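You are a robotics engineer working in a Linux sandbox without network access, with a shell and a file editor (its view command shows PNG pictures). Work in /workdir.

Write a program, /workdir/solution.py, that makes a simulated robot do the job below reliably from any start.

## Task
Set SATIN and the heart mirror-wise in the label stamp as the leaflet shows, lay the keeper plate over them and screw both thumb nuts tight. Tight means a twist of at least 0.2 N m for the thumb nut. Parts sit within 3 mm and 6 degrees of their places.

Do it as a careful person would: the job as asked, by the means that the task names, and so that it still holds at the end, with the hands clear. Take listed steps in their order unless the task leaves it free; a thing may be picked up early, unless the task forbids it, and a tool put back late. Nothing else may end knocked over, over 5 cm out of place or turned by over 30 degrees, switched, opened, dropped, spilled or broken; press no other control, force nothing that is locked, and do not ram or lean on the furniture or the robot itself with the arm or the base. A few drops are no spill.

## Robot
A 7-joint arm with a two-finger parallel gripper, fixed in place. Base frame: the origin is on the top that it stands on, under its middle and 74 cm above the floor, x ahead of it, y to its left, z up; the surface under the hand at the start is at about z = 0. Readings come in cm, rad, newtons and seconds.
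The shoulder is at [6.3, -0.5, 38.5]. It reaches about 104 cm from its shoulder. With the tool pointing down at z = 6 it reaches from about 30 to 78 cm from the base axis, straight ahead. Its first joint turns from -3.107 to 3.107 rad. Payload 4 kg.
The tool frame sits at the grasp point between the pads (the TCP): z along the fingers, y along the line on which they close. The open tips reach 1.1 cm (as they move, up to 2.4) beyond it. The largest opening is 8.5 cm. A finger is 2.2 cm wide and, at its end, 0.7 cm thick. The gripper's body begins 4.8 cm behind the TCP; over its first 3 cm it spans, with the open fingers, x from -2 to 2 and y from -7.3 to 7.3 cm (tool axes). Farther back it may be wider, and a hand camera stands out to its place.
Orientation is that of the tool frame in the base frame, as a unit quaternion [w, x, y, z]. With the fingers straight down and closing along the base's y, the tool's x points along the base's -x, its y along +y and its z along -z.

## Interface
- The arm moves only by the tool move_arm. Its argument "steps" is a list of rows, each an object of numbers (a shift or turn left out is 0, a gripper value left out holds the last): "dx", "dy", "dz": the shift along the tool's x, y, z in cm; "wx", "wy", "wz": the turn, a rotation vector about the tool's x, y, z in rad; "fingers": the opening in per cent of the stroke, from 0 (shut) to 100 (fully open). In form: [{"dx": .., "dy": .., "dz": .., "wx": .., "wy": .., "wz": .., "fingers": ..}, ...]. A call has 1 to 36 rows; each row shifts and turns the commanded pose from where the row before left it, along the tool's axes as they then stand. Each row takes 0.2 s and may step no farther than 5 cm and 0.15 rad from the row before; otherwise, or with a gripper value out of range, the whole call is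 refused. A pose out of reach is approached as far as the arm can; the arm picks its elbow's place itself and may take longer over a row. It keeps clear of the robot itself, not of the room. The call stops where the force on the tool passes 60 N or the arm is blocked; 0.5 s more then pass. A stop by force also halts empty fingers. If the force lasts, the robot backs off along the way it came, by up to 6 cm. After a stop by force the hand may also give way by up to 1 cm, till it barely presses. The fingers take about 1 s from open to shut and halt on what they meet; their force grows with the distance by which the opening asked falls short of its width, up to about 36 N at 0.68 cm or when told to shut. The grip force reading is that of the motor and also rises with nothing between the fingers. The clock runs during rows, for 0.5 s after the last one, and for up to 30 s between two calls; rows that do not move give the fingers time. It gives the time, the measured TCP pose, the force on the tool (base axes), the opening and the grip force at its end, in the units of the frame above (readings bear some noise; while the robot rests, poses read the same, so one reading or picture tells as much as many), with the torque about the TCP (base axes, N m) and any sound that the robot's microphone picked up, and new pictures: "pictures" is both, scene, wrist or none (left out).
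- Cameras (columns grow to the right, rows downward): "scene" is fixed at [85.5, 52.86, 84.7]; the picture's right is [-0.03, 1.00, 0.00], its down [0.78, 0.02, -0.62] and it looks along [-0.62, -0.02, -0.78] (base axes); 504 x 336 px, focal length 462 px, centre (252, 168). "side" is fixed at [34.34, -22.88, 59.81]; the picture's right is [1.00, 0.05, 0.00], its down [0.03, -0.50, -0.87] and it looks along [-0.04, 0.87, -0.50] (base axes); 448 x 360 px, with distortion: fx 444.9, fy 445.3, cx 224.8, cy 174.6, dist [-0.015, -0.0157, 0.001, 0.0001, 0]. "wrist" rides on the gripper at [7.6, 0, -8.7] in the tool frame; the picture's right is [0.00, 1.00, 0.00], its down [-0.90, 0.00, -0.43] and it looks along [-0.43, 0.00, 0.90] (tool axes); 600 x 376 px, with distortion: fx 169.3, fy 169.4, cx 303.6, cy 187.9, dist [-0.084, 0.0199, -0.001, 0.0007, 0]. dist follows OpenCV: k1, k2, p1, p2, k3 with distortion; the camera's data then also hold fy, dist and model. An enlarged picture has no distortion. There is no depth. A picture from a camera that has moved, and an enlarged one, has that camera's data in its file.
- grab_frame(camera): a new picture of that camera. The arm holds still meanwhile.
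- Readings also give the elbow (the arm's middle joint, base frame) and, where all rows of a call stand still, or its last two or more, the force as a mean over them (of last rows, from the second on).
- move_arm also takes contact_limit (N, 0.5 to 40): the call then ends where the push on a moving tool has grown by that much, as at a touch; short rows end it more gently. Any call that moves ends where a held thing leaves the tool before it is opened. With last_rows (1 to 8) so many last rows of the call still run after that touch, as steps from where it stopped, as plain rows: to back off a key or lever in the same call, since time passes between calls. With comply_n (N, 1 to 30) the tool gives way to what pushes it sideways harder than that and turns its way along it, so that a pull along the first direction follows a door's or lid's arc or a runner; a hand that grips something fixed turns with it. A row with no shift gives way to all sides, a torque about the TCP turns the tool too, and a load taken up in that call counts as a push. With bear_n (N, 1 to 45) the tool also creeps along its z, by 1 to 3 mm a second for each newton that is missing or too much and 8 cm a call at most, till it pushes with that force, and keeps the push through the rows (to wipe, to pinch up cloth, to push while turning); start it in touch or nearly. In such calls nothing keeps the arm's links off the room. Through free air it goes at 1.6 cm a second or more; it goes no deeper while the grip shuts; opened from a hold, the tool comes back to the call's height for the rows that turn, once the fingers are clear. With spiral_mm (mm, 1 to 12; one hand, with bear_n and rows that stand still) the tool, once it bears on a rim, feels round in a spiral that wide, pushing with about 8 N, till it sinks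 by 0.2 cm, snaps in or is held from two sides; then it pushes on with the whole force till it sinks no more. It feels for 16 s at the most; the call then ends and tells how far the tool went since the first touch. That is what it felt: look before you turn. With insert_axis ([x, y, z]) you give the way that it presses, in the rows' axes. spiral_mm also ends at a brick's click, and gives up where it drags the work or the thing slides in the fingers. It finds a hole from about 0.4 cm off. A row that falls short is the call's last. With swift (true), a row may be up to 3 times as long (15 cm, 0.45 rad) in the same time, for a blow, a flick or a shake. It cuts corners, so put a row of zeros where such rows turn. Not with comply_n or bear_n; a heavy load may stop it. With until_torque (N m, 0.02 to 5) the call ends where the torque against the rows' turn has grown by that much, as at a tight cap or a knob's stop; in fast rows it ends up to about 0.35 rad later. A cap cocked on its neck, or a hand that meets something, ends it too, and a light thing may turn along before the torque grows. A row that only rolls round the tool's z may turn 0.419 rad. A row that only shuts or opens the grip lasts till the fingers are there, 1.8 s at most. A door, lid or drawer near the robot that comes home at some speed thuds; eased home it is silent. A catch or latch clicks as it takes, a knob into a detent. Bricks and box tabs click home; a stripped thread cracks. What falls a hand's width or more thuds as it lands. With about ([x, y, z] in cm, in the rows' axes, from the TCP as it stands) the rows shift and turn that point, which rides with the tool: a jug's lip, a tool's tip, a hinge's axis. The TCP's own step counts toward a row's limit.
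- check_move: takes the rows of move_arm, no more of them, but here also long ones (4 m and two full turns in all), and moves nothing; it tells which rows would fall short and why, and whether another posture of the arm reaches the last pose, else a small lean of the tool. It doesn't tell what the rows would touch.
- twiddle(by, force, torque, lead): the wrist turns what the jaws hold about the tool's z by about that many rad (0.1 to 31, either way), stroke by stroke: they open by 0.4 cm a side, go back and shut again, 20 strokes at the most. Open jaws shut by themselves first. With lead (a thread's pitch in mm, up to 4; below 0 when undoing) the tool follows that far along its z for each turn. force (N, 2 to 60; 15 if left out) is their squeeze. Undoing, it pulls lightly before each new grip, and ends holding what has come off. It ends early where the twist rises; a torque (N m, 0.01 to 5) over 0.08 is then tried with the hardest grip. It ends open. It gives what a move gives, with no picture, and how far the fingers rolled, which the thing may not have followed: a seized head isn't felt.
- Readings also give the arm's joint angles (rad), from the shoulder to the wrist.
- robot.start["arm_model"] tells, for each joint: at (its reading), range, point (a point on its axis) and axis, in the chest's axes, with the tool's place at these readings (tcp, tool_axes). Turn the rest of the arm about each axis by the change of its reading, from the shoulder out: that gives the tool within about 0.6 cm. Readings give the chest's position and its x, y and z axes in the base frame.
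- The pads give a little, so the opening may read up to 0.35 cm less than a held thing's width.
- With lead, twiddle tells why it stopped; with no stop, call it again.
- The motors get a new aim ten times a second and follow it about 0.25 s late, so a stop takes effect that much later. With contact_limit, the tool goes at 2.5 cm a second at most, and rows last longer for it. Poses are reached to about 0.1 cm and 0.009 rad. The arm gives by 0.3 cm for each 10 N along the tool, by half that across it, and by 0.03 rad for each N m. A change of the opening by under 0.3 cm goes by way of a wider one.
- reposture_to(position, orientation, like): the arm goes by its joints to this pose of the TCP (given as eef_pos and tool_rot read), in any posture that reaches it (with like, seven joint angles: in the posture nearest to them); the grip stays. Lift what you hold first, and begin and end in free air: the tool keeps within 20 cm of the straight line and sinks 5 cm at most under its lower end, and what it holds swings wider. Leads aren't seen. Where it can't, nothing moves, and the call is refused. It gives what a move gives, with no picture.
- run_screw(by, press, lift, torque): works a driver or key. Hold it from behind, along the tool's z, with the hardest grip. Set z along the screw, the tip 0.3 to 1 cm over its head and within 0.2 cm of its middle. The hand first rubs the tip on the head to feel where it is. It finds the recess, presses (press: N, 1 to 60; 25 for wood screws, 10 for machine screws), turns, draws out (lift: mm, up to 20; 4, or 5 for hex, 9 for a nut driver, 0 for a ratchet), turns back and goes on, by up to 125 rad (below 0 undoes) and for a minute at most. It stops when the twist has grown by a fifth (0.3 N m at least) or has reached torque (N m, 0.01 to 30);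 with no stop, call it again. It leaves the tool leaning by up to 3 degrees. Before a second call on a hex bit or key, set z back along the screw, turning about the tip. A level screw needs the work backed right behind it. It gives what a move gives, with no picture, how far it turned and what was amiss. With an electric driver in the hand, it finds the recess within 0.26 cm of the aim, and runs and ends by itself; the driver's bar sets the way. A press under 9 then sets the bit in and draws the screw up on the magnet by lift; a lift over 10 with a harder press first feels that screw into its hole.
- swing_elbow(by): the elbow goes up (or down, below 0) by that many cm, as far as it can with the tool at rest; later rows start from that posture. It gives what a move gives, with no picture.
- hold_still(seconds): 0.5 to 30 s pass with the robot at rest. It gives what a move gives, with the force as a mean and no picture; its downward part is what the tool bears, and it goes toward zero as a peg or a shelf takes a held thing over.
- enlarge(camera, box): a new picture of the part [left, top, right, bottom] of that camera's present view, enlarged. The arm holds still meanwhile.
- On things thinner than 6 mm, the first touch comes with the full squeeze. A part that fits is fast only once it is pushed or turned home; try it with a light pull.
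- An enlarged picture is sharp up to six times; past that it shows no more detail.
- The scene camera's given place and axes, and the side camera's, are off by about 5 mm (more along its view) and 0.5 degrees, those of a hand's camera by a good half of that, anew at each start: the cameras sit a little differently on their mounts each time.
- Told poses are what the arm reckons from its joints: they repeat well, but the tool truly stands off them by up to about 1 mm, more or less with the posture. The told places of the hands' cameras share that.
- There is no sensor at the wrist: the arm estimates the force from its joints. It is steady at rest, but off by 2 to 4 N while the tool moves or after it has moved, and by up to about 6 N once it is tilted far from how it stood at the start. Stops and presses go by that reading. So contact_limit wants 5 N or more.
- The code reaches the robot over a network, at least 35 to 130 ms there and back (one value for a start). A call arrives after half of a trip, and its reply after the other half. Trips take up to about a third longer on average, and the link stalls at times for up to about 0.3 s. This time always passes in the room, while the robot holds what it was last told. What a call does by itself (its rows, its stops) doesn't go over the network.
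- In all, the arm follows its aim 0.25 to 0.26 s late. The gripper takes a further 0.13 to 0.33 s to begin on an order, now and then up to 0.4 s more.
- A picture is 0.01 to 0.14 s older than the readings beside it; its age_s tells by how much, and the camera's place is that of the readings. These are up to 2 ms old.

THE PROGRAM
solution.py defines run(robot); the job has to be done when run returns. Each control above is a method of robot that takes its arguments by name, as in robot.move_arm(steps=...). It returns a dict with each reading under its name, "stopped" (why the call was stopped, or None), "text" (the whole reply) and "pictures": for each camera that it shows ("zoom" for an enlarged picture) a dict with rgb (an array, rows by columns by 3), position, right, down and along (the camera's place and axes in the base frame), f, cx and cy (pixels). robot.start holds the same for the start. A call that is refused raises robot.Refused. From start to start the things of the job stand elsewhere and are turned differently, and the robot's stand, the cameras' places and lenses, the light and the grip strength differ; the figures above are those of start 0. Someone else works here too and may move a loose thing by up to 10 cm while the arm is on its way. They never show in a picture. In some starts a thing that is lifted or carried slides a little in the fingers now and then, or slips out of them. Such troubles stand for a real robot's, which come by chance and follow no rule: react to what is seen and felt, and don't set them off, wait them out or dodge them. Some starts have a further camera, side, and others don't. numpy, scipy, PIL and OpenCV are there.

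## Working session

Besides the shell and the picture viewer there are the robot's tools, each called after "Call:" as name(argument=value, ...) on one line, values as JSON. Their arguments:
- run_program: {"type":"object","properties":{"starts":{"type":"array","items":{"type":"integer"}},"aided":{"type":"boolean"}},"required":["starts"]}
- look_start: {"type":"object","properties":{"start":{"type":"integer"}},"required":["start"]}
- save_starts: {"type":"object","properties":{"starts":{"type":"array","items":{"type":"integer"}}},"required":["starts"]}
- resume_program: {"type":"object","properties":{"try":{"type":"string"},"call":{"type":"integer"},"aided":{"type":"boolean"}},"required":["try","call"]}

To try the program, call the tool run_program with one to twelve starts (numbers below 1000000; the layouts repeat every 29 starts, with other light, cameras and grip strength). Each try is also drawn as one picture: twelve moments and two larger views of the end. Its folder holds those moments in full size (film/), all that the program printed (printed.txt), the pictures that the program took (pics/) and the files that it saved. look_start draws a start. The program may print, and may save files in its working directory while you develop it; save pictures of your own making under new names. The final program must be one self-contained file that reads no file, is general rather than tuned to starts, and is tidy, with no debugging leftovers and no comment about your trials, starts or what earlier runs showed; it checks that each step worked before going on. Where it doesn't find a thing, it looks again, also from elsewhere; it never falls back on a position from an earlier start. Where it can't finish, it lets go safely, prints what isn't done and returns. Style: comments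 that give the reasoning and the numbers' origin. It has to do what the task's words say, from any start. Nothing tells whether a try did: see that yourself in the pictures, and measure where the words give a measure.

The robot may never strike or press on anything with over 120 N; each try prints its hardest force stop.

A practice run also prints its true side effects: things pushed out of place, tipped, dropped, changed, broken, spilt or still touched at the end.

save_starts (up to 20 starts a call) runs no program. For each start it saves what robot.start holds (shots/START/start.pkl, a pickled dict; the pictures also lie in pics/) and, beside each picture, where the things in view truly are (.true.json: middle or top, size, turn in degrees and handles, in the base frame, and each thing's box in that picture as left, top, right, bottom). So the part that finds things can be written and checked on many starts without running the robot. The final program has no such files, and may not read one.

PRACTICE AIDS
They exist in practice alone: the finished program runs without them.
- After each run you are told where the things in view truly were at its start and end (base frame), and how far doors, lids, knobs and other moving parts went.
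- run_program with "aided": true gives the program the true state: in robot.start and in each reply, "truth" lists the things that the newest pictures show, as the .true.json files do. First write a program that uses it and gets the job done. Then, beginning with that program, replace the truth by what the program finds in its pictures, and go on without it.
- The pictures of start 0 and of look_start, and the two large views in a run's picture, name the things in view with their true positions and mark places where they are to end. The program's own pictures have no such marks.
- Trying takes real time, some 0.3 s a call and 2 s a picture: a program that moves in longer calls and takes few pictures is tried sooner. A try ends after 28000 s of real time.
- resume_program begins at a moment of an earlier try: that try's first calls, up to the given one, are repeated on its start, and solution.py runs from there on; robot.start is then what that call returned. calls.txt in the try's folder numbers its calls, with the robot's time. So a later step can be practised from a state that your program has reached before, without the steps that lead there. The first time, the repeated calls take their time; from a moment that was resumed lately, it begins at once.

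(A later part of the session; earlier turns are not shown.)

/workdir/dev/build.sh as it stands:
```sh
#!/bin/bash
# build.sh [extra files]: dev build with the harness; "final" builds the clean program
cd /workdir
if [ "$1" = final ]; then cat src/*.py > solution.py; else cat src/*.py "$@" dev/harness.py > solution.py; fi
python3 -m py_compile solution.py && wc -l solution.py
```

```bash
cd /workdir; cat src/g_bench.py src/h_search.py
```

```text
# ---------------------------------------------------------------- the bench, and getting about on it

class Bench:
    """What is known of the things on the table, and the arm's ways among them."""

    def __init__(self, arm):
        self.arm = arm
        self.board = None
        self.parts = []
        self.rests = []        # the keeper plate's rests, as boxes
        self.clutter = []      # things beside the board, as boxes
        self.held = None       # the part in the hand
        self.in_hand = None    # its pose in the tool frame

    def of(self, kind):
        return [part for part in self.parts if part.kind is kind]

    @property
    def holder(self):
        return self.of(HOLDER)[0]

    def place_holder(self, T):
        """Notes the holder's pose, and with it that of all that is built into it."""
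        self.holder.pose = T
        for part in self.parts:
            if part.seat is not None:
                part.pose = T @ part.seat

    def furniture(self):
        # The robot's stand has a foot plate and a column; a wall rises behind the board.
        boxes = [box((0, 0, -5), (300, 300, 5)), box((2.5, 4, 8.5), (10.5, 17, 1.5)),
                 box((0, 0, 4), (8, 8, 4)), box((2, 4, 30), (9, 14, 22))]
        if self.board is not None:
            boxes += [(self.board @ shift(z=-BOARD_TOP / 2), vec(*BOARD_HALF, BOARD_TOP / 2)),
                      (self.board @ shift(y=BOARD_HALF[1] + 10), vec(200, 10, 200))]
            boxes += leaflet_boxes(self.board)
        return boxes + self.rests + self.clutter

    def solids(self, without=()):
        return [solid for part in self.parts if part is not self.held and part not in without
                for solid in part.solids]

    def room(self, poses, width, boxes, load=None):
        """The least distance between the hand, with a load (points in its frame), and the boxes."""
        balls = hand_spheres(round(width, 1))
        if load is not None:
            balls = np.vstack([balls, np.c_[load, np.zeros(len(load))]])
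        points = np.vstack([apply(T, balls[:, :3]) for T in poses])
        radii = np.tile(balls[:, 3], len(poses))
        room = distance_to(boxes, points) - radii
        if self.board is not None:
            # Things lie about beside the board, up to 4 cm high; only the fingers go down there.
            beside = (radii > 1.5) & ~on_board(self.board, points, -3)
            room[beside] = np.minimum(room, points[:, 2] - radii - 3.5)[beside]
        return float(room.min())

    def load(self):
        return None if self.held is None else apply(self.in_hand, self.held.kind.hull)

    def route(self, goal):
        """Poses that lead up, round the robot and down to a goal, clear of everything; or None.
        Going round rather than straight keeps the arm unfolded and its last joint unwound."""
        arm = self.arm
        start, end = arm.polar(arm.aim), arm.polar(goal)
        start[5] = arm.roll
        boxes, load = self.furniture() + self.solids(), self.load()
        width = arm.width if self.held else FULL_OPENING
        # At either end the hand may stand closer to things than it should pass them.
        needed = min(1.0, self.room([arm.aim], width, boxes, load) - 0.15, self.room([goal], width, boxes, load) - 0.15)
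        for height, inner in itertools.product((0, 13, 18, 25, 33), (False, True)):
            stops = [start, np.r_[start[:2], max(start[2], height), start[3:]],
                     np.r_[end[:2], max(end[2], height), end[3:]], end]
            if inner:
                stops[2:2] = [vec(stop[0], 42, max(height, 16), 0, 0, stop[5]) for stop in (start, end)]
            path = []
            for a, b in zip(stops, stops[1:]):
                way = np.abs(b - a)
                length = np.linalg.norm(way[:3] * (max(a[1], b[1]), 1, 1))
                turning = np.hypot(abs(b[0] + b[5] - a[0] - a[5]), np.linalg.norm(way[3:5]))
                n = int(np.ceil(max(length / ROW_SHIFT, turning / ROW_TURN) * 1.05))
                path += [arm.cartesian(*(a + (b - a) * (i + 1) / n)) for i in range(n)]
            between = [nudge(a, twist_between(a, b) / 2) for a, b in zip([arm.aim] + path, path)]
            if all(arm.reaches(T) for T in path[1:]) and (
                    not path or self.room(path + between, width, boxes, load) > needed):
                return path
        return None

    def go(self, goal, opening=None):
        """Takes the hand to a pose in free air."""
        arm = self.arm
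        path = self.route(goal)
        if path is None:
            raise Mishap("there is no clear way to where the hand has to go")
        stopped = arm.follow(path, opening)
        self.check_hold()
        if stopped or gap(arm.tool, goal) > 0.6 or angle(arm.tool[:3, 0], goal[:3, 0]) > 0.06:
            raise Mishap(f"the arm fell short of where it was sent ({stopped})")

    def check_hold(self):
        """Raises Mishap if the fingers have closed on nothing."""
        if self.held is not None and self.arm.width < self.held_width - 0.45:
            part, self.held = self.held, None
            part.pose = flat(*part.middle[:2], BOARD_TOP + part.kind.rest, yaw_of(part.pose))
            part.sure = False
            raise Mishap(f"the {part} slipped out of the fingers")
        if self.held is not None:
            self.held.pose = self.arm.tool @ self.in_hand

    def viewpoint(self, point, distance, side):
        """An easy tool pose that puts the camera at a distance from the point, on a given side of
        it (a direction) or, where the arm can't do that, on a side nearer to the arm's best range."""
        arm = self.arm
        boxes, load = self.furniture() + self.solids(), self.load()
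        easier = arm.outward(point) * np.sign(48 - arm.radius(point))
        for give in (0, 0.25, 0.5, 0.9, 1.5):
            eye = point + distance * unit(unit(side) + give * easier)
            bearing = arm.polar(pose(p=eye))[0]
            options = []
            for lean, roll in itertools.product(np.arange(-0.6, 1.3, 0.15), np.arange(-2.8, 2.9, 0.2)):
                R = arm.cartesian(bearing, 0, 0, 0, -lean, roll)[:3, :3]
                x, y, z = R.T @ unit(point - eye)
                # The fingers hide what lies over 0.55 rad behind the tool's axis (toward its -x).
                back, aside = np.arctan2(-x, z), np.arcsin(y)
                if -0.15 < back < (0.25 if self.held else 0.5) and abs(aside) < 0.45:
                    T = pose(R, eye - R @ arm.mount[:3, 3])
                    # From the side, the point is best seen with the camera on that side of the hand.
                    askew = np.hypot(*side[:2]) * angle(R[:, 0], side * (1, 1, 0))
                    options.append((arm.strain(T) + 0.12 * abs(roll - arm.roll) + aside ** 2 + askew, T))
            for _, T in sorted(options, key=lambda option: option[0]):
                if arm.reaches(T) and self.room([T], FULL_OPENING, boxes, load) > 1.5:
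                    return T
        return None

    def look(self, point, radius, distance, side=Z):
        """Goes and takes a picture of all within a radius of the point; None if it can't."""
        T = self.viewpoint(point, distance, side)
        if T is None or self.route(T) is None:
            return None
        self.go(T)
        return self.picture(point, radius)

    def picture(self, point=None, radius=None):
        view = self.arm.picture(point, radius)
        view.load = [] if self.held is None else moved_boxes(view.tool @ self.in_hand, self.held.kind.solids)
        return view


# ---------------------------------------------------------------- searching for the parts

WANTED = {HOLDER: 1, KEEPER: 1, BLOCK: len(WORD), NUT: 2}
BORNE_OUT = 0.55   # true fits have a support of 0.7 and more, false ones under 0.45


class Search:
    """Finds the board and the parts, and finds a part again when it isn't where it was."""

    def __init__(self, bench):
        self.bench, self.arm = bench, bench.arm
        self.calibrated = False

    def find_board(self):
        bench, arm = self.bench, self.arm
        views = [View(picture, told_camera(picture), moved_boxes(arm.tool, hand_screens(arm.width)))
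                 for name, picture in arm.robot.start["pictures"].items() if name != "side"]
        board, mark = find_board(views)
        for bearing in (0.0, 0.8, -0.8, 1.6):
            if mark > 0.35:
                break
            bench.go(arm.cartesian(bearing, 40, 45, 0, -0.5, 0))
            views.append(bench.picture())
            board, mark = find_board(views)
        if mark < 0.3:
            raise Stuck("the kit's board is nowhere to be seen")
        bench.board = board

    def tiles(self, places):
        """Pictures from above of the areas round these points of the board."""
        views = [self.bench.look(apply(self.bench.board, (x, y, 0)), 17, 34) for x, y in places]
        return [view for view in views if view is not None]

    def missing(self, kind):
        return WANTED[kind] - sum(part.sure for part in self.bench.of(kind))

    def survey(self):
        """Looks over the board, then round it and from the side, until all parts are known."""
        bench = self.bench
        rounds = ([(-27, -3), (-27, -21), (0, -21), (0, -3), (27, -3), (27, -21)],
                  [(40, -12), (14, -12), (14, -32), (-14, -32), (-14, -12), (-40, -12), (-36, 14), (36, 14)],
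                  [(-45, -30), (-25, -45), (0, -45), (25, -45), (45, -30), (50, 5), (-50, 5)])
        for places in rounds:
            views = self.tiles(places)
            if not bench.parts:
                bench.board = fit_board(bench.board, views)
            self.collect(views)
            if not any(self.missing(kind) for kind in WANTED):
                return
        lacking = [f"{self.missing(kind)} {kind.name}" for kind in WANTED if self.missing(kind)]
        raise Stuck("could not find " + ", ".join(lacking))

    def collect(self, views):
        """Takes a close look at whatever in these pictures may be a missing part."""
        bench = self.bench
        for view in views:
            view.screens += leaflet_boxes(bench.board)  # it shows pictures of the parts
        for kind in WANTED:
            if not views or not self.missing(kind):
                continue
            if kind is BLOCK:
                guesses = spot_blocks(views, bench.board)
            elif kind is NUT:
                guesses = spot_nuts(views, bench.board)
            else:
                guesses = spot_plates(kind, views, bench.board)
            looks = 0
            for _, guess in guesses:
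                known = [solid for part in bench.parts if part.sure for solid in part.solids]
                if not self.missing(kind) or looks > self.missing(kind) + 6:
                    break
                if distance_to(known, apply(guess, kind.middle)[None])[0] > 0.9:
                    looks += 1
                    self.note(self.examine(kind, guess))

    def note(self, found):
        """Enters a part in the bench's list, as a new one or as one that had gone astray."""
        bench = self.bench
        if found is None:
            return None
        same = [part for part in bench.of(found.kind) if part.seat is None]
        # The same letter or the same place settles it; else it is the nearest of the lost ones.
        match = [part for part in same if found.glyph and part.glyph == found.glyph]
        match = match or [part for part in same if part.sure and np.linalg.norm(part.middle - found.middle) < 1.2]
        match = match or [part for part in same if not part.sure and not (found.glyph and part.glyph)]
        if match:
            part = min(match, key=lambda part: gap(part.pose, found.pose))
            part.pose, part.glyph, part.sure = found.pose, found.glyph, True
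        elif len(bench.of(found.kind)) < WANTED[found.kind]:
            part = found
            bench.parts.append(part)
        else:
            return None
        if part.kind is HOLDER:
            bench.place_holder(part.pose)
        if part.kind is KEEPER and not bench.rests and part.pose[2, 3] > BOARD_TOP + REST_HEIGHT:
            bench.rests = [(part.pose @ shift(x, 0, -KEEPER_THICK - REST_HEIGHT / 2), vec(0.55, 3.8, REST_HEIGHT / 2))
                           for x in (-5.2, 5.2)]
        return part

    def examine(self, kind, guess):
        """The part of that kind that a close look finds near the guessed pose, or None."""
        T, glyph = None, None
        if kind is BLOCK:
            T, glyph = self.examine_block(apply(guess, kind.middle))
        elif kind is HOLDER:
            T = self.examine_holder(guess)
        else:
            radius, distance = (3.5, 19) if kind is NUT else (10.5, 23)
            view = self.bench.look(apply(guess, kind.middle), radius, distance)
            if view is not None:
                T, mark = fit_level(kind, guess, view, 1.5)
                T = T if mark > BORNE_OUT else None
        if T is None:
            return None
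        part = Part(kind, T)
        part.glyph = glyph
        return part

    def examine_block(self, point):
        bench = self.bench
        view = bench.look(point, 4, 19)
        if view is None or brass_patch(view, point) is None:
            return None, None
        floors = [BOARD_TOP] if on_board(bench.board, point, 3) else [BOARD_TOP, 0.0]
        T, glyph, mark = fit_upright_block(view, point, floors)
        if mark > BORNE_OUT:
            return T, glyph
        # It doesn't stand on its foot, so its attitude takes views from more sides.
        hull = brass_patch(view, point)
        point = view.on_plane((hull.min(0) + hull.max(0)) / 2, point[2] - 0.5)[0]
        sides = [Z + 0.7 * rot(Z * a) @ self.arm.outward(point) for a in (-2.0, 2.0)]
        views = [view] + [v for v in (bench.look(point, 5.5, 20, side) for side in sides) if v is not None]
        T, mark = fit_any_block(views, point) if len(views) > 1 else (None, 0)
        if mark < BORNE_OUT:
            return None, None
        if not on_board(bench.board, point, 3):
            tops = clutter_near(point, views, bench.board, moved_boxes(T, BLOCK.solids))
            bench.clutter = [box((x, y, z / 2), (0.2, 0.2, z / 2)) for x, y, z in tops[::3]]
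        glyph, read, match = read_glyph(T, view) if T[2, 2] > 0.98 else (None, T, 0)
        return (read, glyph) if match > 0.7 else (T, None)

    def examine_holder(self, guess):
        """Views of both long sides tell which is the front. The first time, they and a view
        along the holder also tell where the camera truly sits on the hand."""
        bench, arm = self.bench, self.arm
        toward = guess[:3, 0] * np.sign(-guess[:3, 0] @ arm.outward(guess[:3, 3]))
        views, seen = [], []
        for side in (guess[:3, 1], -guess[:3, 1], toward)[:2 if self.calibrated else 3]:
            view = bench.look(guess[:3, 3], 9, 22, Z + 0.5 * side)
            if view is None:
                continue
            rises = (0,) if self.calibrated else (-0.6, -0.2, 0.2, 0.6, 1.0)
            T, mark = fit_level(HOLDER, guess, view, 2.0, spread=TIPPED, rises=rises)
            if mark > BORNE_OUT - 0.1:
                views.append(view)
                seen.append(fit(HOLDER.shape, T, [view], LOOSE, (0.1, 0.06, 0.05)))
            elif not views:
                return None
        if len(views) < 2:
            return None
        tilted = not on_board(bench.board, apply(seen[0], HOLDER.hull)).all()
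        mount, T = calibrate(arm.mount, views, seen, tilted)
        if not self.calibrated:
            arm.mount, self.calibrated = mount, True
        for view in views:
            view.camera = view.tool @ mount
        contrasts = [[print_contrast(option, view) for view in views] for option in (T, T @ HALF_TURN)]
        # Plain steel gives about 1 and the print about 3; a side that wasn't seen counts as between.
        front, back = (max([c for c in side if c is not None], default=1.7) for side in contrasts)
        return T if front >= back else T @ HALF_TURN

    def locate(self, part):
        """Makes sure of where a loose part is: there, else nearby, else anywhere."""
        bench = self.bench
        part.sure = False
        self.note(self.examine(part.kind, part.pose))
        if not part.sure:
            x, y, _ = apply(inv(bench.board), part.middle)
            self.collect(self.tiles([(x, min(y, 3))]))
        if not part.sure:
            self.survey()
```

```bash
cd /workdir; cat src/i_grips.py; dev/build.sh
```

```text
# ---------------------------------------------------------------- choosing grips

STAND_OFF = 6.5   # from this far back the camera sees a part whole, between the open fingers
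EASY_RANGE = (36.0, 60.0)   # distances from the first axis at which the hand can take any roll and lean


class Grip:
    """A way to hold a part. In the part's frame: the line on which the pads close, the way the
    fingers point, and the point midway between their tips."""

    def __init__(self, closing, approach, tips, width, cost=0.0):
        self.closing, self.width, self.cost = closing, width, cost
        self.tool = pose(np.c_[np.cross(closing, approach), closing, approach], tips - tip_reach(width) * approach)


class Plan:
    """A grip, how to take it, and the pose to which the part then goes."""

    def __init__(self, grip, askew, opening, cost):
        self.grip, self.askew, self.opening, self.cost = grip, askew, opening, cost
        self.target = None

    def tool_at(self, part):
        """A hand that comes askew turns the part into line as it closes."""
        about = pose(p=part.middle)
        return about @ turn(Z * self.askew) @ inv(about) @ part.pose @ self.grip.tool


def leaning_grips(kind, leans):
    """Grips round the middle of a part, with the hand leaning about the line of closing."""
    if kind is BLOCK:
        lines, anchors, depths = [(Y, BLOCK_DEPTH), (X, BLOCK_WIDTH)], [Z * SHOULDER / 2], (0.6, 0.25, -0.1, -0.45)
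    elif kind is NUT:
        lines = [(rot(Z * a) @ Y, 2 * NUT_RADIUS) for a in np.arange(6) * np.pi / 6]
        anchors, depths = [Z * 1.0], (0.6, 0.25, -0.1)
    elif kind is KEEPER:
        lines, anchors, depths = [(Y, 2 * KEEPER_HALF[1])], [Z * -KEEPER_THICK / 2], (0.8, 0.45, 0.12, -0.15)
    else:
        lines, depths = [(Y, 2 * BASE_HALF[1])], (0.35, 0.0)
        anchors = [vec(x, 0, -BASE_THICK / 2) for x in (0, -1.5, 1.5)]
    grips = []
    for (line, width), side, lean, anchor in itertools.product(lines, (1, -1), leans, anchors):
        approach = rot(line * lean) @ -Z
        for rank, depth in enumerate(depths):
            cost = 0.12 * rank ** 2 + 0.5 * abs(anchor[0])
            grips.append(Grip(side * line, approach, anchor + depth * approach, width, cost))
    return grips


def seating_options(part, seat):
    """Pairs of a grip and the seats that the part may take with it."""
    if part.kind is KEEPER:
        return [(grip, [seat, seat @ HALF_TURN]) for grip in leaning_grips(KEEPER, np.arange(-6, 7) * 0.12)]
    if part.kind is NUT:
        # The fingertips stay 0.2 cm over the glyphs when the nut is down.
        turns = [turn(Z * a) for a in np.arange(12) * np.pi / 6]
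        return [(Grip(T[:3, 1], -Z, Z * 0.75, 2 * NUT_RADIUS), [seat @ T for T in turns]) for T in turns]
    # The fingertips stay 0.2 cm over the rails. A finger is wider than a block, so it is set
    # off to the side where the row is still empty.
    ways = [np.eye(4), HALF_TURN] if part.glyph in SAME_UPSIDE_DOWN else [np.eye(4)]
    return [(Grip(side * Y, -Z, apply(way, (-0.55, 0, RAIL_TOP + 0.23)), BLOCK_DEPTH), [seat @ way])
            for way in ways for side in (1, -1)]


class Planner:
    """Chooses grips that the arm reaches and that keep the hand clear of everything else."""

    def __init__(self, bench):
        self.bench, self.arm = bench, bench.arm

    def picking(self, part, grip, askew, others):
        """The plan for taking this grip, or None."""
        bench, arm = self.bench, self.arm
        plan = Plan(grip, askew, None, grip.cost + 6 * askew ** 2 + (askew != 0))
        T = plan.tool_at(part)
        way = [T @ shift(z=-back) for back in (0, 0.7, 1.5, 2.5, 4, STAND_OFF)]
        if T[2, 2] > -0.4 or not all(arm.reaches(P) for P in (T, way[-1], shift(z=5) @ T)):
            return None
        if bench.room([T], grip.width, others) < 0.1:
            return None
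        for spare, cost in ((1.4 + 3 * abs(askew), 0.0), (0.7 + 2.5 * abs(askew), 0.3)):
            plan.opening = min(grip.width + spare, FULL_OPENING)
            room = bench.room(way, plan.opening, others + part.solids)
            if room > 0.1:
                plan.cost += cost + arm.strain(T) + 2 * max(0.3 - room, 0)
                return plan
        return None

    def placing(self, grip, target, others):
        """The cost of setting a part down at a pose with this grip; infinite if it can't be."""
        bench, arm = self.bench, self.arm
        T = target @ grip.tool
        way = [T, shift(z=1.5) @ T, shift(z=3) @ T, shift(z=5.5) @ T]
        if T[2, 2] > -0.4 or not (arm.reaches(T) and arm.reaches(way[-1])):
            return np.inf
        clear = all(bench.room(way, width, others) > 0.08 for width in (grip.width, min(grip.width + 1, FULL_OPENING)))
        return arm.strain(T) if clear else np.inf

    def cheapest(self, part, options, askews=(0.0,)):
        """The best plan among pairs of a grip and a function that lists its targets with their costs."""
        others = self.bench.furniture() + self.bench.solids(without=[part])
        plans = [(self.picking(part, grip, askew, others), targets) for grip, targets in options for askew in askews]
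        best, best_cost = None, np.inf
        for plan, targets in sorted((item for item in plans if item[0]), key=lambda item: item[0].cost):
            if plan.cost >= best_cost:
                break
            for extra, target in targets(plan.grip):
                if plan.cost + extra + self.arm.strain(target @ plan.grip.tool) < best_cost:
                    cost = plan.cost + extra + self.placing(plan.grip, target, others)
                    if cost < best_cost:
                        best, best_cost, plan.target = plan, cost, target
        return best

    def to_seat(self, part, seat):
        """A plan that takes the part straight to its seat in the holder, or None."""
        holder = self.bench.holder.pose
        return self.cheapest(part, [(grip, lambda _, seats=seats: [(0, holder @ seat) for seat in seats])
                                    for grip, seats in seating_options(part, seat)]) if part.upright else None

    def free_spots(self, part):
        """A few places on the board, in easy reach and with room all round, near the part first."""
        bench = self.bench
        size = np.linalg.norm(part.kind.hull[:, :2], axis=1).max()
        grid = np.mgrid[-36:37:1.5, -29:LEAFLET_FOOT - 5 - size:1.5].reshape(2, -1).T
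        spots = apply(bench.board, np.c_[grid, np.zeros(len(grid))])
        spots = spots[on_board(bench.board, spots, size + 2)]
        room = distance_to(bench.solids(without=[part]) + bench.rests, spots + Z) - size
        radius = self.arm.radius(spots)
        marks = (np.minimum(room, 6) - 0.02 * np.linalg.norm(spots - part.middle, axis=1)
                 - 0.5 * np.abs(radius - np.clip(radius, *EASY_RANGE)))
        chosen = []
        for i in np.argsort(-marks):
            if len(chosen) < 3 and room[i] > 0.8 and all(np.linalg.norm(spots[i] - spot) > 8 for spot in chosen):
                chosen.append(spots[i])
        return chosen

    def resting_targets(self, part, grip, spots):
        """Poses at which a part held by this grip can be left at the spots, with their costs.
        Up to 0.35 rad from upright a block or nut drops onto its foot (it tips at 0.53). One that
        can't be stood up in one go is laid on its side, where the next grip is easier."""
        tilts = [(0.0, 0.0)]
        if part.kind in (BLOCK, NUT):
            tilts += [(side * tilt, cost) for side in (1, -1) for tilt, cost in ((0.18, 0.5), (0.35, 1.5), (np.pi / 2, 6))]
        targets = []
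        for (tilt, cost), (rank, spot) in itertools.product(tilts, enumerate(spots)):
            attitude = rot(grip.closing * tilt)
            tool = attitude @ grip.tool[:3, :3]
            if tool[2, 2] > -0.4:
                continue
            for yaw in np.arange(12) * np.pi / 6:
                R = rot(Z * yaw) @ attitude
                x, y, _ = spot - R @ part.kind.middle
                targets.append((cost + 0.3 * rank, pose(R, (x, y, BOARD_TOP - (part.kind.hull @ R[2]).min()))))
        return targets

    def to_free_spot(self, part):
        """A plan that takes the part to where it can be gripped anew, or None."""
        spots = self.free_spots(part)
        leans = np.arange(-6, 7) * 0.175 if part.upright else np.arange(-18, 18) * 0.175
        options = [(grip, lambda grip: self.resting_targets(part, grip, spots))
                   for grip in leaning_grips(part.kind, leans)]
        return self.cheapest(part, options) or self.cheapest(part, options, (-0.45, -0.22, 0.22, 0.45))

    def workable(self, T, margin):
        """Whether a holder at this pose lies on the board with both studs where the hand, pointing
        straight down, reaches them and can turn all the way round without meeting the leaflet."""
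        board = self.bench.board
        studs = apply(T, [(-STUD_X, 0, 0), (STUD_X, 0, 0)])
        radius = self.arm.radius(studs)
        return (on_board(board, apply(T, HOLDER.hull[:8]), margin - 1.2).all()
                and radius.min() > 28 + margin and radius.max() < 70 - margin
                and apply(inv(board), studs)[:, 1].max() < LEAFLET_FOOT - 4.5 - margin)

    def to_workplace(self):
        """A plan that moves the holder as little as it takes to make it workable, or None."""
        bench, holder = self.bench, self.bench.holder
        others = bench.solids(without=[holder]) + bench.rests
        grid = np.mgrid[-9:9.1:1.0, -3.5:3.6:1.75].reshape(2, -1).T
        footprint = np.c_[grid, np.zeros(len(grid))]
        moves = sorted(itertools.product(range(-24, 25), range(-24, 25), np.arange(-4, 5) * 0.2),
                       key=lambda m: np.hypot(m[0], m[1]) + 8 * abs(m[2]))
        targets = []
        for dx, dy, spin in moves:
            T = flat(*(holder.pose[:2, 3] + (dx, dy)), BOARD_TOP + BASE_THICK, yaw_of(holder.pose) + spin)
            if self.workable(T, 1.5) and distance_to(others, apply(T, footprint)).min() > 2.2:
                targets.append((0.05 * len(targets), T))
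                if len(targets) == 12:
                    break
        grips = leaning_grips(HOLDER, np.arange(-4, 5) * 0.15)
        return self.cheapest(holder, [(grip, lambda _: targets) for grip in grips])


2027 solution.py
```

Call:
run_program(starts=[2,16], aided=true)

```text
start 2: the program ran to its end; ended at 539 s after 313 calls; force stops 0; side effects: type t is still touched; picture: runs/010_start2/film.png
truly, at the start (base frame, cm): type holder middle [53.6, 20.1, 3.9], turned 160.0 degrees; letter s block middle [65.9, 10.6, 2.7], turned 87.0 degrees; letter a block middle [74.5, 20.4, 2.7], turned 154.0 degrees; letter t block middle [57.3, -0.1, 2.7], turned 100.0 degrees; letter i block middle [70.0, 29.0, 2.7], turned -164.0 degrees; letter n block middle [43.3, 0.4, 2.7], turned 27.0 degrees; heart block middle [73.9, 39.1, 2.7], turned -67.0 degrees; keeper plate middle [45.6, -6.0, 2.7], turned -135.0 degrees; thumb nut middle [32.5, -6.6, 2.0], turned 23.0 degrees; thumb nut middle [40.8, 9.8, 2.0], turned 167.0 degrees; stamp kit board middle [64.7, 3.2, 1.2], turned -135.0 degrees
truly, at the end (base frame, cm): type holder middle [53.6, 20.1, 3.9], turned 160.0 degrees; letter s block middle [49.8, 21.5, 4.3], turned -20.0 degrees; letter a block middle [51.3, 20.9, 4.3], turned 160.0 degrees; letter t block middle [53.1, 20.3, 4.3], turned 159.0 degrees; letter i block middle [70.0, 29.0, 2.7], turned -164.0 degrees; letter n block middle [43.3, 0.4, 2.7], turned 27.0 degrees; heart block middle [73.9, 39.1, 2.7], turned -67.0 degrees; keeper plate middle [45.6, -6.0, 2.7], turned -135.0 degrees; thumb nut middle [32.5, -6.6, 2.0], turned 23.0 degrees; thumb nut middle [40.8, 9.8, 2.0], turned 167.0 degrees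; stamp kit board middle [64.7, 3.2, 1.2], turned -135.0 degrees; stamp leaflet middle [77.7, -9.8, 14.5], turned -135.0 degrees; red scrunchie middle [86.5, 42.7, 1.4], its own corners [[86.1, 45.5, 1.4], [83.7, 42.7, 1.3], [87.0, 39.8, 1.3], [89.3, 42.2, 1.4]], 71% lying open; ribbon reel middle [92.9, 36.3, 1.5], turned -135.0 degrees
[92] Trying again: the A block doesn't go into the slot.
[143] Trying again: the T block doesn't go into the slot.
[172] Trying again: the T block doesn't go into the slot.
[202] Trying again: the T block doesn't go into the slot.
[228] Trying again: the T block doesn't go into the slot.
[258] Trying again: the T block doesn't go into the slot.
[285] Trying again: the T block doesn't go into the slot.
[313] Trying again: the T block doesn't go into the slot.
[313] Not done: the T block doesn't go into the slot.

start 16: the program ran to its end; ended at 557 s after 331 calls; force stops 0; side effects: none; picture: runs/010_start16/film.png
truly, at the start (base frame, cm): type holder middle [38.4, 25.8, 3.9], turned 174.0 degrees; letter s block middle [25.2, 27.5, 2.7], turned -12.0 degrees; letter a block middle [56.1, 19.6, 2.7], turned 99.0 degrees; letter t block middle [19.7, 23.4, 2.7], turned -50.0 degrees; letter i block middle [23.1, 45.7, 2.7], turned -160.0 degrees; letter n block middle [45.5, 39.1, 2.7], turned 158.0 degrees; heart block middle [63.6, 25.3, 2.7], turned -104.0 degrees; keeper plate middle [72.2, 37.4, 2.7], turned 0.0 degrees; thumb nut middle [72.0, 44.2, 2.0], turned -137.0 degrees; thumb nut middle [62.9, 19.0, 2.0], turned 124.0 degrees
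truly, at the end (base frame, cm): type holder middle [38.4, 25.8, 3.9], turned 174.0 degrees; letter s block middle [34.3, 26.2, 4.3], turned -6.0 degrees; letter a block middle [35.9, 26.0, 4.3], turned 174.0 degrees; letter t block middle [37.5, 25.9, 4.3], turned 174.0 degrees; letter i block middle [39.1, 25.7, 4.3], turned 174.0 degrees; letter n block middle [48.0, 30.9, 2.0], turned 114.0 degrees; heart block middle [63.6, 25.3, 2.7], turned -104.0 degrees; keeper plate middle [72.2, 37.4, 2.7], turned 0.0 degrees; thumb nut middle [72.0, 44.2, 2.0], turned -137.0 degrees; thumb nut middle [62.9, 19.0, 2.0], turned 124.0 degrees; teal scrunchie middle [95.8, 18.5, 1.4], its own corners [[93.3, 17.3, 1.5], [97.5, 16.1, 1.3], [97.8, 20.5, 1.3], [93.2, 19.8, 1.4]], 71% lying open; small dish middle [100.0, 18.5, 0.5], turned 0.0 degrees; brown hair claw middle [104.2, 18.5, 1.9], turned 8.0 degrees; satin scarf middle [106.6, 43.3, 1.9], its own corners [[100.0, 39.2, 0.0], [113.3, 35.5, 0.0], [118.5, 55.9, 0.5], [95.6, 51.1, 0.0]], 33% lying open
[134] Trying again: the N block slipped out of the fingers.
[150] Trying again: the block slipped out of the fingers.
[189] Trying again: the N block doesn't go into the slot.
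[214] Trying again: the N block doesn't go into the slot.
[240] Trying again: the N block doesn't go into the slot.
[257] Trying again: the N block slipped out of the fingers.
[331] Not done: could not find 1 block.
```

```bash
cd /workdir; cut -c1-330 runs/010_start2/dbg.txt | head -130
```

```text
[12 18s]    board [64.   3.   1.2] yaw -136.0 tilt 0.0 -> [64.65  2.76  1.2 ] yaw -135.1 tilt 0.0
[12 18s]    spot_plates [(0.87, 53.0, 20.0, 2.0), (0.48, 46.0, -7.0, 2.0), (0.45, 57.0, 18.0, 2.0)]
[19 42s]    calibrate [-0.261 -0.323  0.073  0.006  0.001  0.001] [53.61 20.08  2.42] yaw -20.2 tilt 0.2
[19 42s]    print 0.83
[19 42s]    print 3.85
[19 42s] examine type holder [53.4 19.7  2.4] -> type holder [53.61 20.08  2.42] yaw 159.8 tilt 0.2 | true type holder off [ 0.01 -0.02 -0.  ] yaw 160.0 tilt 0
[19 42s]    spot_plates [(0.79, 45.0, -6.0, 3.0), (0.47, 53.0, 19.0, 3.0), (0.41, 46.0, -7.0, 2.0), (0.4, 53.0, 21.0, 2.0), (0.37, 42.0, -9.0, 3.0), (0.29, 85.0, 36.0, 2.0)]
[21 52s] examine keeper plate [45.4 -6.3  2.9] -> keeper plate [45.62 -5.92  2.85] yaw -135.1 tilt 0.0 | true keeper plate off [ 0.02  0.08 -0.1 ] yaw -135.0 tilt 0
[21 52s]    spot_blocks [(0.07, 43.0, -0.0, 1.0), (0.07, 75.0, 20.0, 1.0), (0.07, 65.0, 10.0, 1.0), (0.07, 57.0, -0.0, 1.0), (0.06, 70.0, 29.0, 1.0), (0.06, 74.0, 39.0, 1.0)]
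[23 54s]    upright N 0.9
[23 54s] examine block [43.4 -0.3  1.2] -> N block [43.29  0.47  1.2 ] yaw -152.7 tilt 0.0 | true letter n block off [-0.01  0.07  0.01] yaw 27.0 tilt 0
[25 58s]    upright A 0.87
[25 58s] examine block [75.  20.3  1.2] -> A block [74.56 20.43  1.2 ] yaw 154.6 tilt 0.0 | true letter a block off [0.06 0.03 0.02] yaw 154.0 tilt 0
[27 60s]    upright S 0.9
[27 60s] examine block [65.4 10.   1.2] -> S block [65.96 10.65  1.2 ] yaw 86.3 tilt 0.0 | true letter s block off [0.06 0.05 0.02] yaw 87.0 tilt 0
[29 62s]    upright T 0.8
[29 62s] examine block [57.1 -0.1  1.2] -> T block [57.33 -0.1   1.2 ] yaw 99.7 tilt 0.0 | true letter t block off [0.03 0.   0.02] yaw 100.0 tilt 0
[31 66s]    upright I 0.87
[31 66s] examine block [69.8 29.2  1.2] -> I block [70.03 29.07  1.2 ] yaw -164.4 tilt 0.0 | true letter i block off [0.03 0.07 0.02] yaw -164.0 tilt 0
[33 68s]    upright heart 0.83
[33 68s] examine block [74.  38.6  1.2] -> heart block [73.94 39.16  1.2 ] yaw -67.7 tilt 0.1 | true heart block off [0.04 0.06 0.02] yaw -67.0 tilt 0
[33 68s]    spot_nuts [(0.9, 41.0, 9.0, 1.0), (0.88, 32.0, -7.0, 1.0), (0.44, 66.0, 10.0, 1.0), (0.41, 74.0, 39.0, 1.0), (0.38, 70.0, 29.0, 1.0), (0.35, 43.0, 0.0, 1.0), (0.35, 75.0, 20.0, 1.0), (0.35, 58.0, -1.0, 1.0), (0.32, 36.0, -33.0, 1.0), (0.31, 47.0, -0.0, 1.0)]
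[35 76s] examine thumb nut [40.6  9.5  1.2] -> thumb nut [40.84  9.87  1.2 ] yaw -135.1 tilt 0.0 | true thumb nut off [0.04 0.07 0.  ] yaw 167.0 tilt 0
[37 79s] examine thumb nut [32.2 -6.9  1.2] -> thumb nut [32.59 -6.61  1.2 ] yaw -135.1 tilt 0.0 | true thumb nut off [ 0.09 -0.01 -0.  ] yaw 23.0 tilt 0
[37 79s] plan S block (np.float64(0.03), 3.8, 0.0, 'pick', array([ 0.185, 61.028,  4.654, -0.001, -0.   ,  1.321]), 'place', array([ 0.449, 49.145,  5.869, -0.003,  0.001, -0.801]), 'tilt', 0.0)
[39 84s]    confirm S block 0.1 | true letter s block off [ 0.02  0.14 -0.  ] yaw 87.0 tilt 0
[43 90s]    picked S block 2.41 21.7
[45 95s]    in hand S block [0.89 0.82] [-0.091 -0.006 -0.075  0.     0.01  -0.003] [-0.108 -0.008 -0.098 -0.     0.01  -0.003]
[46 95s]    sight 0.85 [ 0.014  0.029 -0.004  0.001  0.    -0.002]
[49 100s]    in hand S block [0.86 0.79] [-0.003  0.001 -0.031 -0.    -0.017 -0.002] [-0.008  0.    -0.041 -0.    -0.019 -0.002]
[50 100s]    sight 0.77 [-0.015  0.021 -0.001  0.    -0.001  0.001]
[51 101s]    over [-0.316 -0.022  1.052] [0.4 0.3 0.7]
[52 103s]    down False [-0.353 -0.064  0.232] [-1.2 -0.1  6.1]
[54 106s]    slid [-0.241 -0.062  0.24 ] [ 1.  -0.2  4. ]
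[58 109s]    seated S block 0.83 0.81 [ 0.248  0.027  0.196 -0.003 -0.017  0.006]
[58 109s] plan A block None
[58 109s] plan A block (np.float64(0.05), 3.8, 0.0, 'pick', array([ 0.293, 71.305,  3.975, -0.118, -0.13 , -0.737]), 'place', array([ 0.106, 59.381,  3.973, -0.019, -0.174, -0.106]), 'tilt', 0.0)
[60 112s]    confirm A block 0.17 | true letter a block off [ 0.16 -0.11  0.02] yaw 154.0 tilt 0
[64 118s]    picked A block 2.41 21.6
[66 120s]    in hand A block [0.9  0.87] [ 0.062  0.006 -0.141 -0.     0.003 -0.001] [ 0.086  0.009 -0.195  0.     0.005 -0.   ]
[72 127s]    upright A 0.9
[72 127s] examine block [65.4  6.3  1.2] -> A block [65.42  6.23  1.2 ] yaw 179.8 tilt 0.0 | true letter a block off [ 0.02 -0.07  0.02] yaw -180.0 tilt 0
[72 127s] plan A block (np.float64(0.0), 3.8, 0.0, 'pick', array([ 0.104, 60.29 ,  4.65 , -0.   ,  0.   , -0.107]), 'place', array([ 0.425, 50.258,  5.859, -0.003,  0.004, -0.778]), 'tilt', 0.01)
[74 129s]    confirm A block 0.09 | true letter a block off [ 0.1  -0.05  0.  ] yaw -180.0 tilt 0
[78 135s]    picked A block 2.41 21.8
[80 137s]    in hand A block [0.85 0.67] [ 0.054  0.003 -0.087  0.001 -0.003 -0.003] [ 0.103  0.012 -0.149  0.003 -0.011 -0.003]
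[81 137s]    sight 0.86 [ 0.015 -0.01  -0.089  0.     0.     0.001]
[84 142s]    in hand A block [0.81 0.75] [-0.002 -0.006 -0.026 -0.002  0.007 -0.001] [ 0.003 -0.006 -0.035 -0.003  0.008 -0.001]
[85 142s]    sight 0.75 [ 0.07   0.003  0.073 -0.    -0.001 -0.001]
[90 147s]    over [-0.334 -0.045  0.989] [-0.6 -0.1 -0.1]
[91 149s]    down False [-0.383 -0.075  0.281] [-3.3 -1.1  7.6]
[92 166s]    felt [-0.509 -0.066  0.257] [-0.1  0.3  7.5] clock: 165.8
eef_pos: [52.3, 20.58, 6.18]
tool_rot: [0.002, 0.983, -0.184, 0.002]
force: [-0.1, 0.3, 7.5]
mean force: [-1.82, -2.22, 8.0]
torque: [-0.14, -0.07, -0.02]
grip_width: 2.41
grasp_force: 22.4
joint angles: [0.55, 0.935, 0.211, 1.649, -0.3, 0.588, -0.541]
elbow: [35.2, 17.19, 63.39]
joints
[92 166s] PRINT Trying again: the A block doesn't go into the slot.
[95 169s]    in hand A block [0.84 0.78] [ 0.031  0.006 -0.001 -0.002 -0.008  0.004] [ 0.046  0.008 -0.026 -0.002 -0.007  0.005]
[102 178s]    upright A 0.89
[102 178s] examine block [49.5  9.5  1.2] -> A block [49.62  9.37  1.2 ] yaw -178.9 tilt 0.0 | true letter a block off [ 0.12 -0.03  0.02] yaw -179.0 tilt 0
[102 178s] plan A block (np.float64(0.0), 3.8, 0.0, 'pick', array([ 0.209, 45.154,  4.653, -0.   , -0.   , -0.19 ]), 'place', array([ 0.426, 50.206,  5.844, -0.003,  0.005, -0.78 ]), 'tilt', 0.01)
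[104 180s]    confirm A block 0.09 | true letter a block off [ 0.21 -0.02 -0.  ] yaw -179.0 tilt 0
[109 188s]    picked A block 2.41 22.4
[111 189s]    in hand A block [0.84 0.85] [ 0.076  0.006 -0.086 -0.     0.006 -0.002] [ 0.103  0.009 -0.111  0.001 -0.016 -0.002]
[112 189s]    sight 0.85 [ 0.003 -0.01  -0.046  0.001  0.    -0.001]
[115 193s]    in hand A block [0.82 0.75] [-0.018 -0.011 -0.008 -0.002  0.025 -0.002] [-0.017 -0.011 -0.012 -0.002  0.025 -0.002]
[116 193s]    sight 0.8 [ 0.001  0.007  0.075 -0.001 -0.001  0.001]
[120 197s]    over [-0.331 -0.014  1.067] [ 0.9 -1.1 -0.1]
[121 200s]    STOP move_arm {'contact_limit': 9.0} stopped in row 9: the force on the tool changed by as much as was asked; the commanded pose now lies on the row's line, as far along as the tool got  [-1.1, -0.3, 2.6]
[121 200s]    down True [-0.396 -0.02   0.247] [-1.1 -0.3  2.6]
[123 203s]    slid [-0.175 -0.016  0.249] [ 2.2 -1.4  3.7]
[127 205s]    seated A block 0.83 0.78 [-0.102 -0.032  0.198 -0.013  0.023 -0.006]
[127 205s] plan T block (np.float64(0.04), 3.8, 0.0, 'pick', array([-0.012, 51.425,  4.652, -0.001, -0.   , -1.39 ]), 'place', array([ 0.403, 51.426,  5.86 , -0.002,  0.007, -0.756]), 'tilt', 0.01)
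[129 208s]    confirm T block 0.21 | true letter t block off [-0.01 -0.21 -0.01] yaw 100.0 tilt 0
[133 214s]    picked T block 2.41 21.9
[135 217s]    in hand T block [0.85 0.78] [-0.018  0.003 -0.286  0.     0.035 -0.002] [-0.117 -0.012 -0.271 -0.004  0.072 -0.002]
[136 217s]    sight 0.82 [-0.047  0.    -0.073 -0.    -0.     0.001]
[139 221s]    in hand T block [0.84 0.78] [-0.002  0.003 -0.035 -0.001  0.029 -0.001] [-0.002  0.003 -0.041 -0.001  0.033 -0.001]
[140 221s]    sight 0.81 [ 0.134 -0.004  0.016 -0.     0.    -0.001]
[141 222s]    over [-0.415  0.     1.06 ] [-0.5 -0.1  0.4]
[142 225s]    STOP move_arm {'contact_limit': 9.0} stopped in row 9: the force on the tool changed by as much as was asked; the commanded pose now lies on the row's line, as far along as the tool got  [-0.6, -0.6, 2.5]
[142 225s]    down True [-0.41   0.031  0.339] [-0.6 -0.6  2.5]
[143 242s]    felt [-0.487  0.013  0.311] [2.2 2.1 5. ] clock: 241.9
eef_pos: [53.85, 19.93, 6.45]
tool_rot: [-0.007, 0.983, -0.181, -0.029]
force: [2.2, 2.1, 5.0]
mean force: [-0.03, 0.07, 7.67]
torque: [0.2, 0.08, 0.0]
grip_width: 2.41
grasp_force: 22.1
joint angles: [0.461, 0.96, 0.157, 1.552, -0.267, 0.696, -0.52]
elbow: [37.19, 14.81, 62.5]
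joints a
[143 242s] PRINT Trying again: the T block doesn't go into the slot.
[146 245s]    in hand T block [0.87 0.8 ] [ 0.041  0.004 -0.018  0.002 -0.006  0.001] [ 0.053  0.004 -0.034  0.002 -0.005  0.001]
[148 248s]    STOP move_arm {'contact_limit': 9.0} stopped in row 8: the force on the tool changed by as much as was asked; the commanded pose now lies on the row's line, as far along as the tool got  [-1.0, -0.4, 2.0]
[153 254s]    upright T 0.89
[153 254s] examine block [55.8  7.4  1.2] -> T block [55.76  7.14  1.2 ] yaw -179.9 tilt 0.0 | true letter t block off [ 0.06 -0.06  0.01] yaw -179.0 tilt 0
[153 254s] plan T block (np.float64(0.0), 3.8, 0.0, 'pick', array([ 0.141, 50.819,  4.648, -0.   ,  0.   , -0.139]), 'place', array([ 0.404, 51.363,  5.804, -0.001,  0.007, -0.756]), 'tilt', 0.01)
[155 256s]    confirm T block 0.11 | true letter t block off [ 0.17 -0.07  0.  ] yaw -179.0 tilt 0
[159 262s]    picked T block 2.41 22.2
[161 264s]    in hand T block [0.88 0.83] [ 0.086  0.011 -0.123  0.001 -0.012 -0.004] [ 0.103  0.011 -0.126  0.001 -0.022 -0.002]
[162 264s]    sight 0.8 [-0.115 -0.071 -0.04   0.002 -0.001  0.003]
[165 268s]    in hand T block [0.81 0.52] [-0.01  -0.004 -0.001 -0.     0.016 -0.001] [-0.3   -0.006  0.081 -0.     0.395 -0.001]
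[166 268s]    sight 0.78 [ 0.087  0.079  0.025 -0.001 -0.    -0.004]
[170 272s]    over [-0.374  0.028  1.035] [-0.7 -0.8 -0.1]
[171 275s]    STOP move_arm {'contact_limit': 9.0} stopped in row 9: the force on the tool changed by as much as was asked; the commanded pose now lies on the row's line, as far along as the tool got  [-1.0, -1.1, 1.0]
[171 275s]    down True [-0.398 -0.037  0.336] [-1.  -1.1  1. ]
[172 292s]    felt [-0.419 -0.072  0.32 ] [-6.2 -3.2 10.4] clock: 291.8
eef_pos: [53.77, 20.1, 6.21]
tool_rot: [0.004, 0.984, -0.179, -0.007]
force: [-6.2, -3.2, 10.4]
mean force: [-1.32, -1.79, 7.82]
torque: [0.19, -0.11, 0.07]
grip_width: 2.41
grasp_force: 21.4
joint angles: [0.497, 0.955, 0.173, 1.583, -0.239, 0.641, -0.564]
elbow: [36.5, 15.9, 62.71]
jo
[172 292s] PRINT Trying again: the T block doesn't go into the slot.
[175 295s]    in hand T block [0.87 0.81] [ 0.033  0.002 -0.016 -0.003 -0.005  0.002] [ 0.048  0.004 -0.038 -0.002 -0.003  0.003]
[177 299s]    STOP move_arm {'contact_limit': 9.0} stopped in row 8: the force on the tool changed by as much as was asked; the commanded pose now lies on the row's line, as far along as the tool got  [-1.4, 0.8, -0.6]
[182 304s]    upright T 0.87
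[182 304s] examine block [55.8  7.4  1.2] -> T block [56.19  7.38  1.2 ] yaw -179.6 tilt 0.0 | true letter t block off [ 0.09 -0.02  0.02] yaw -179.0 tilt 0
```

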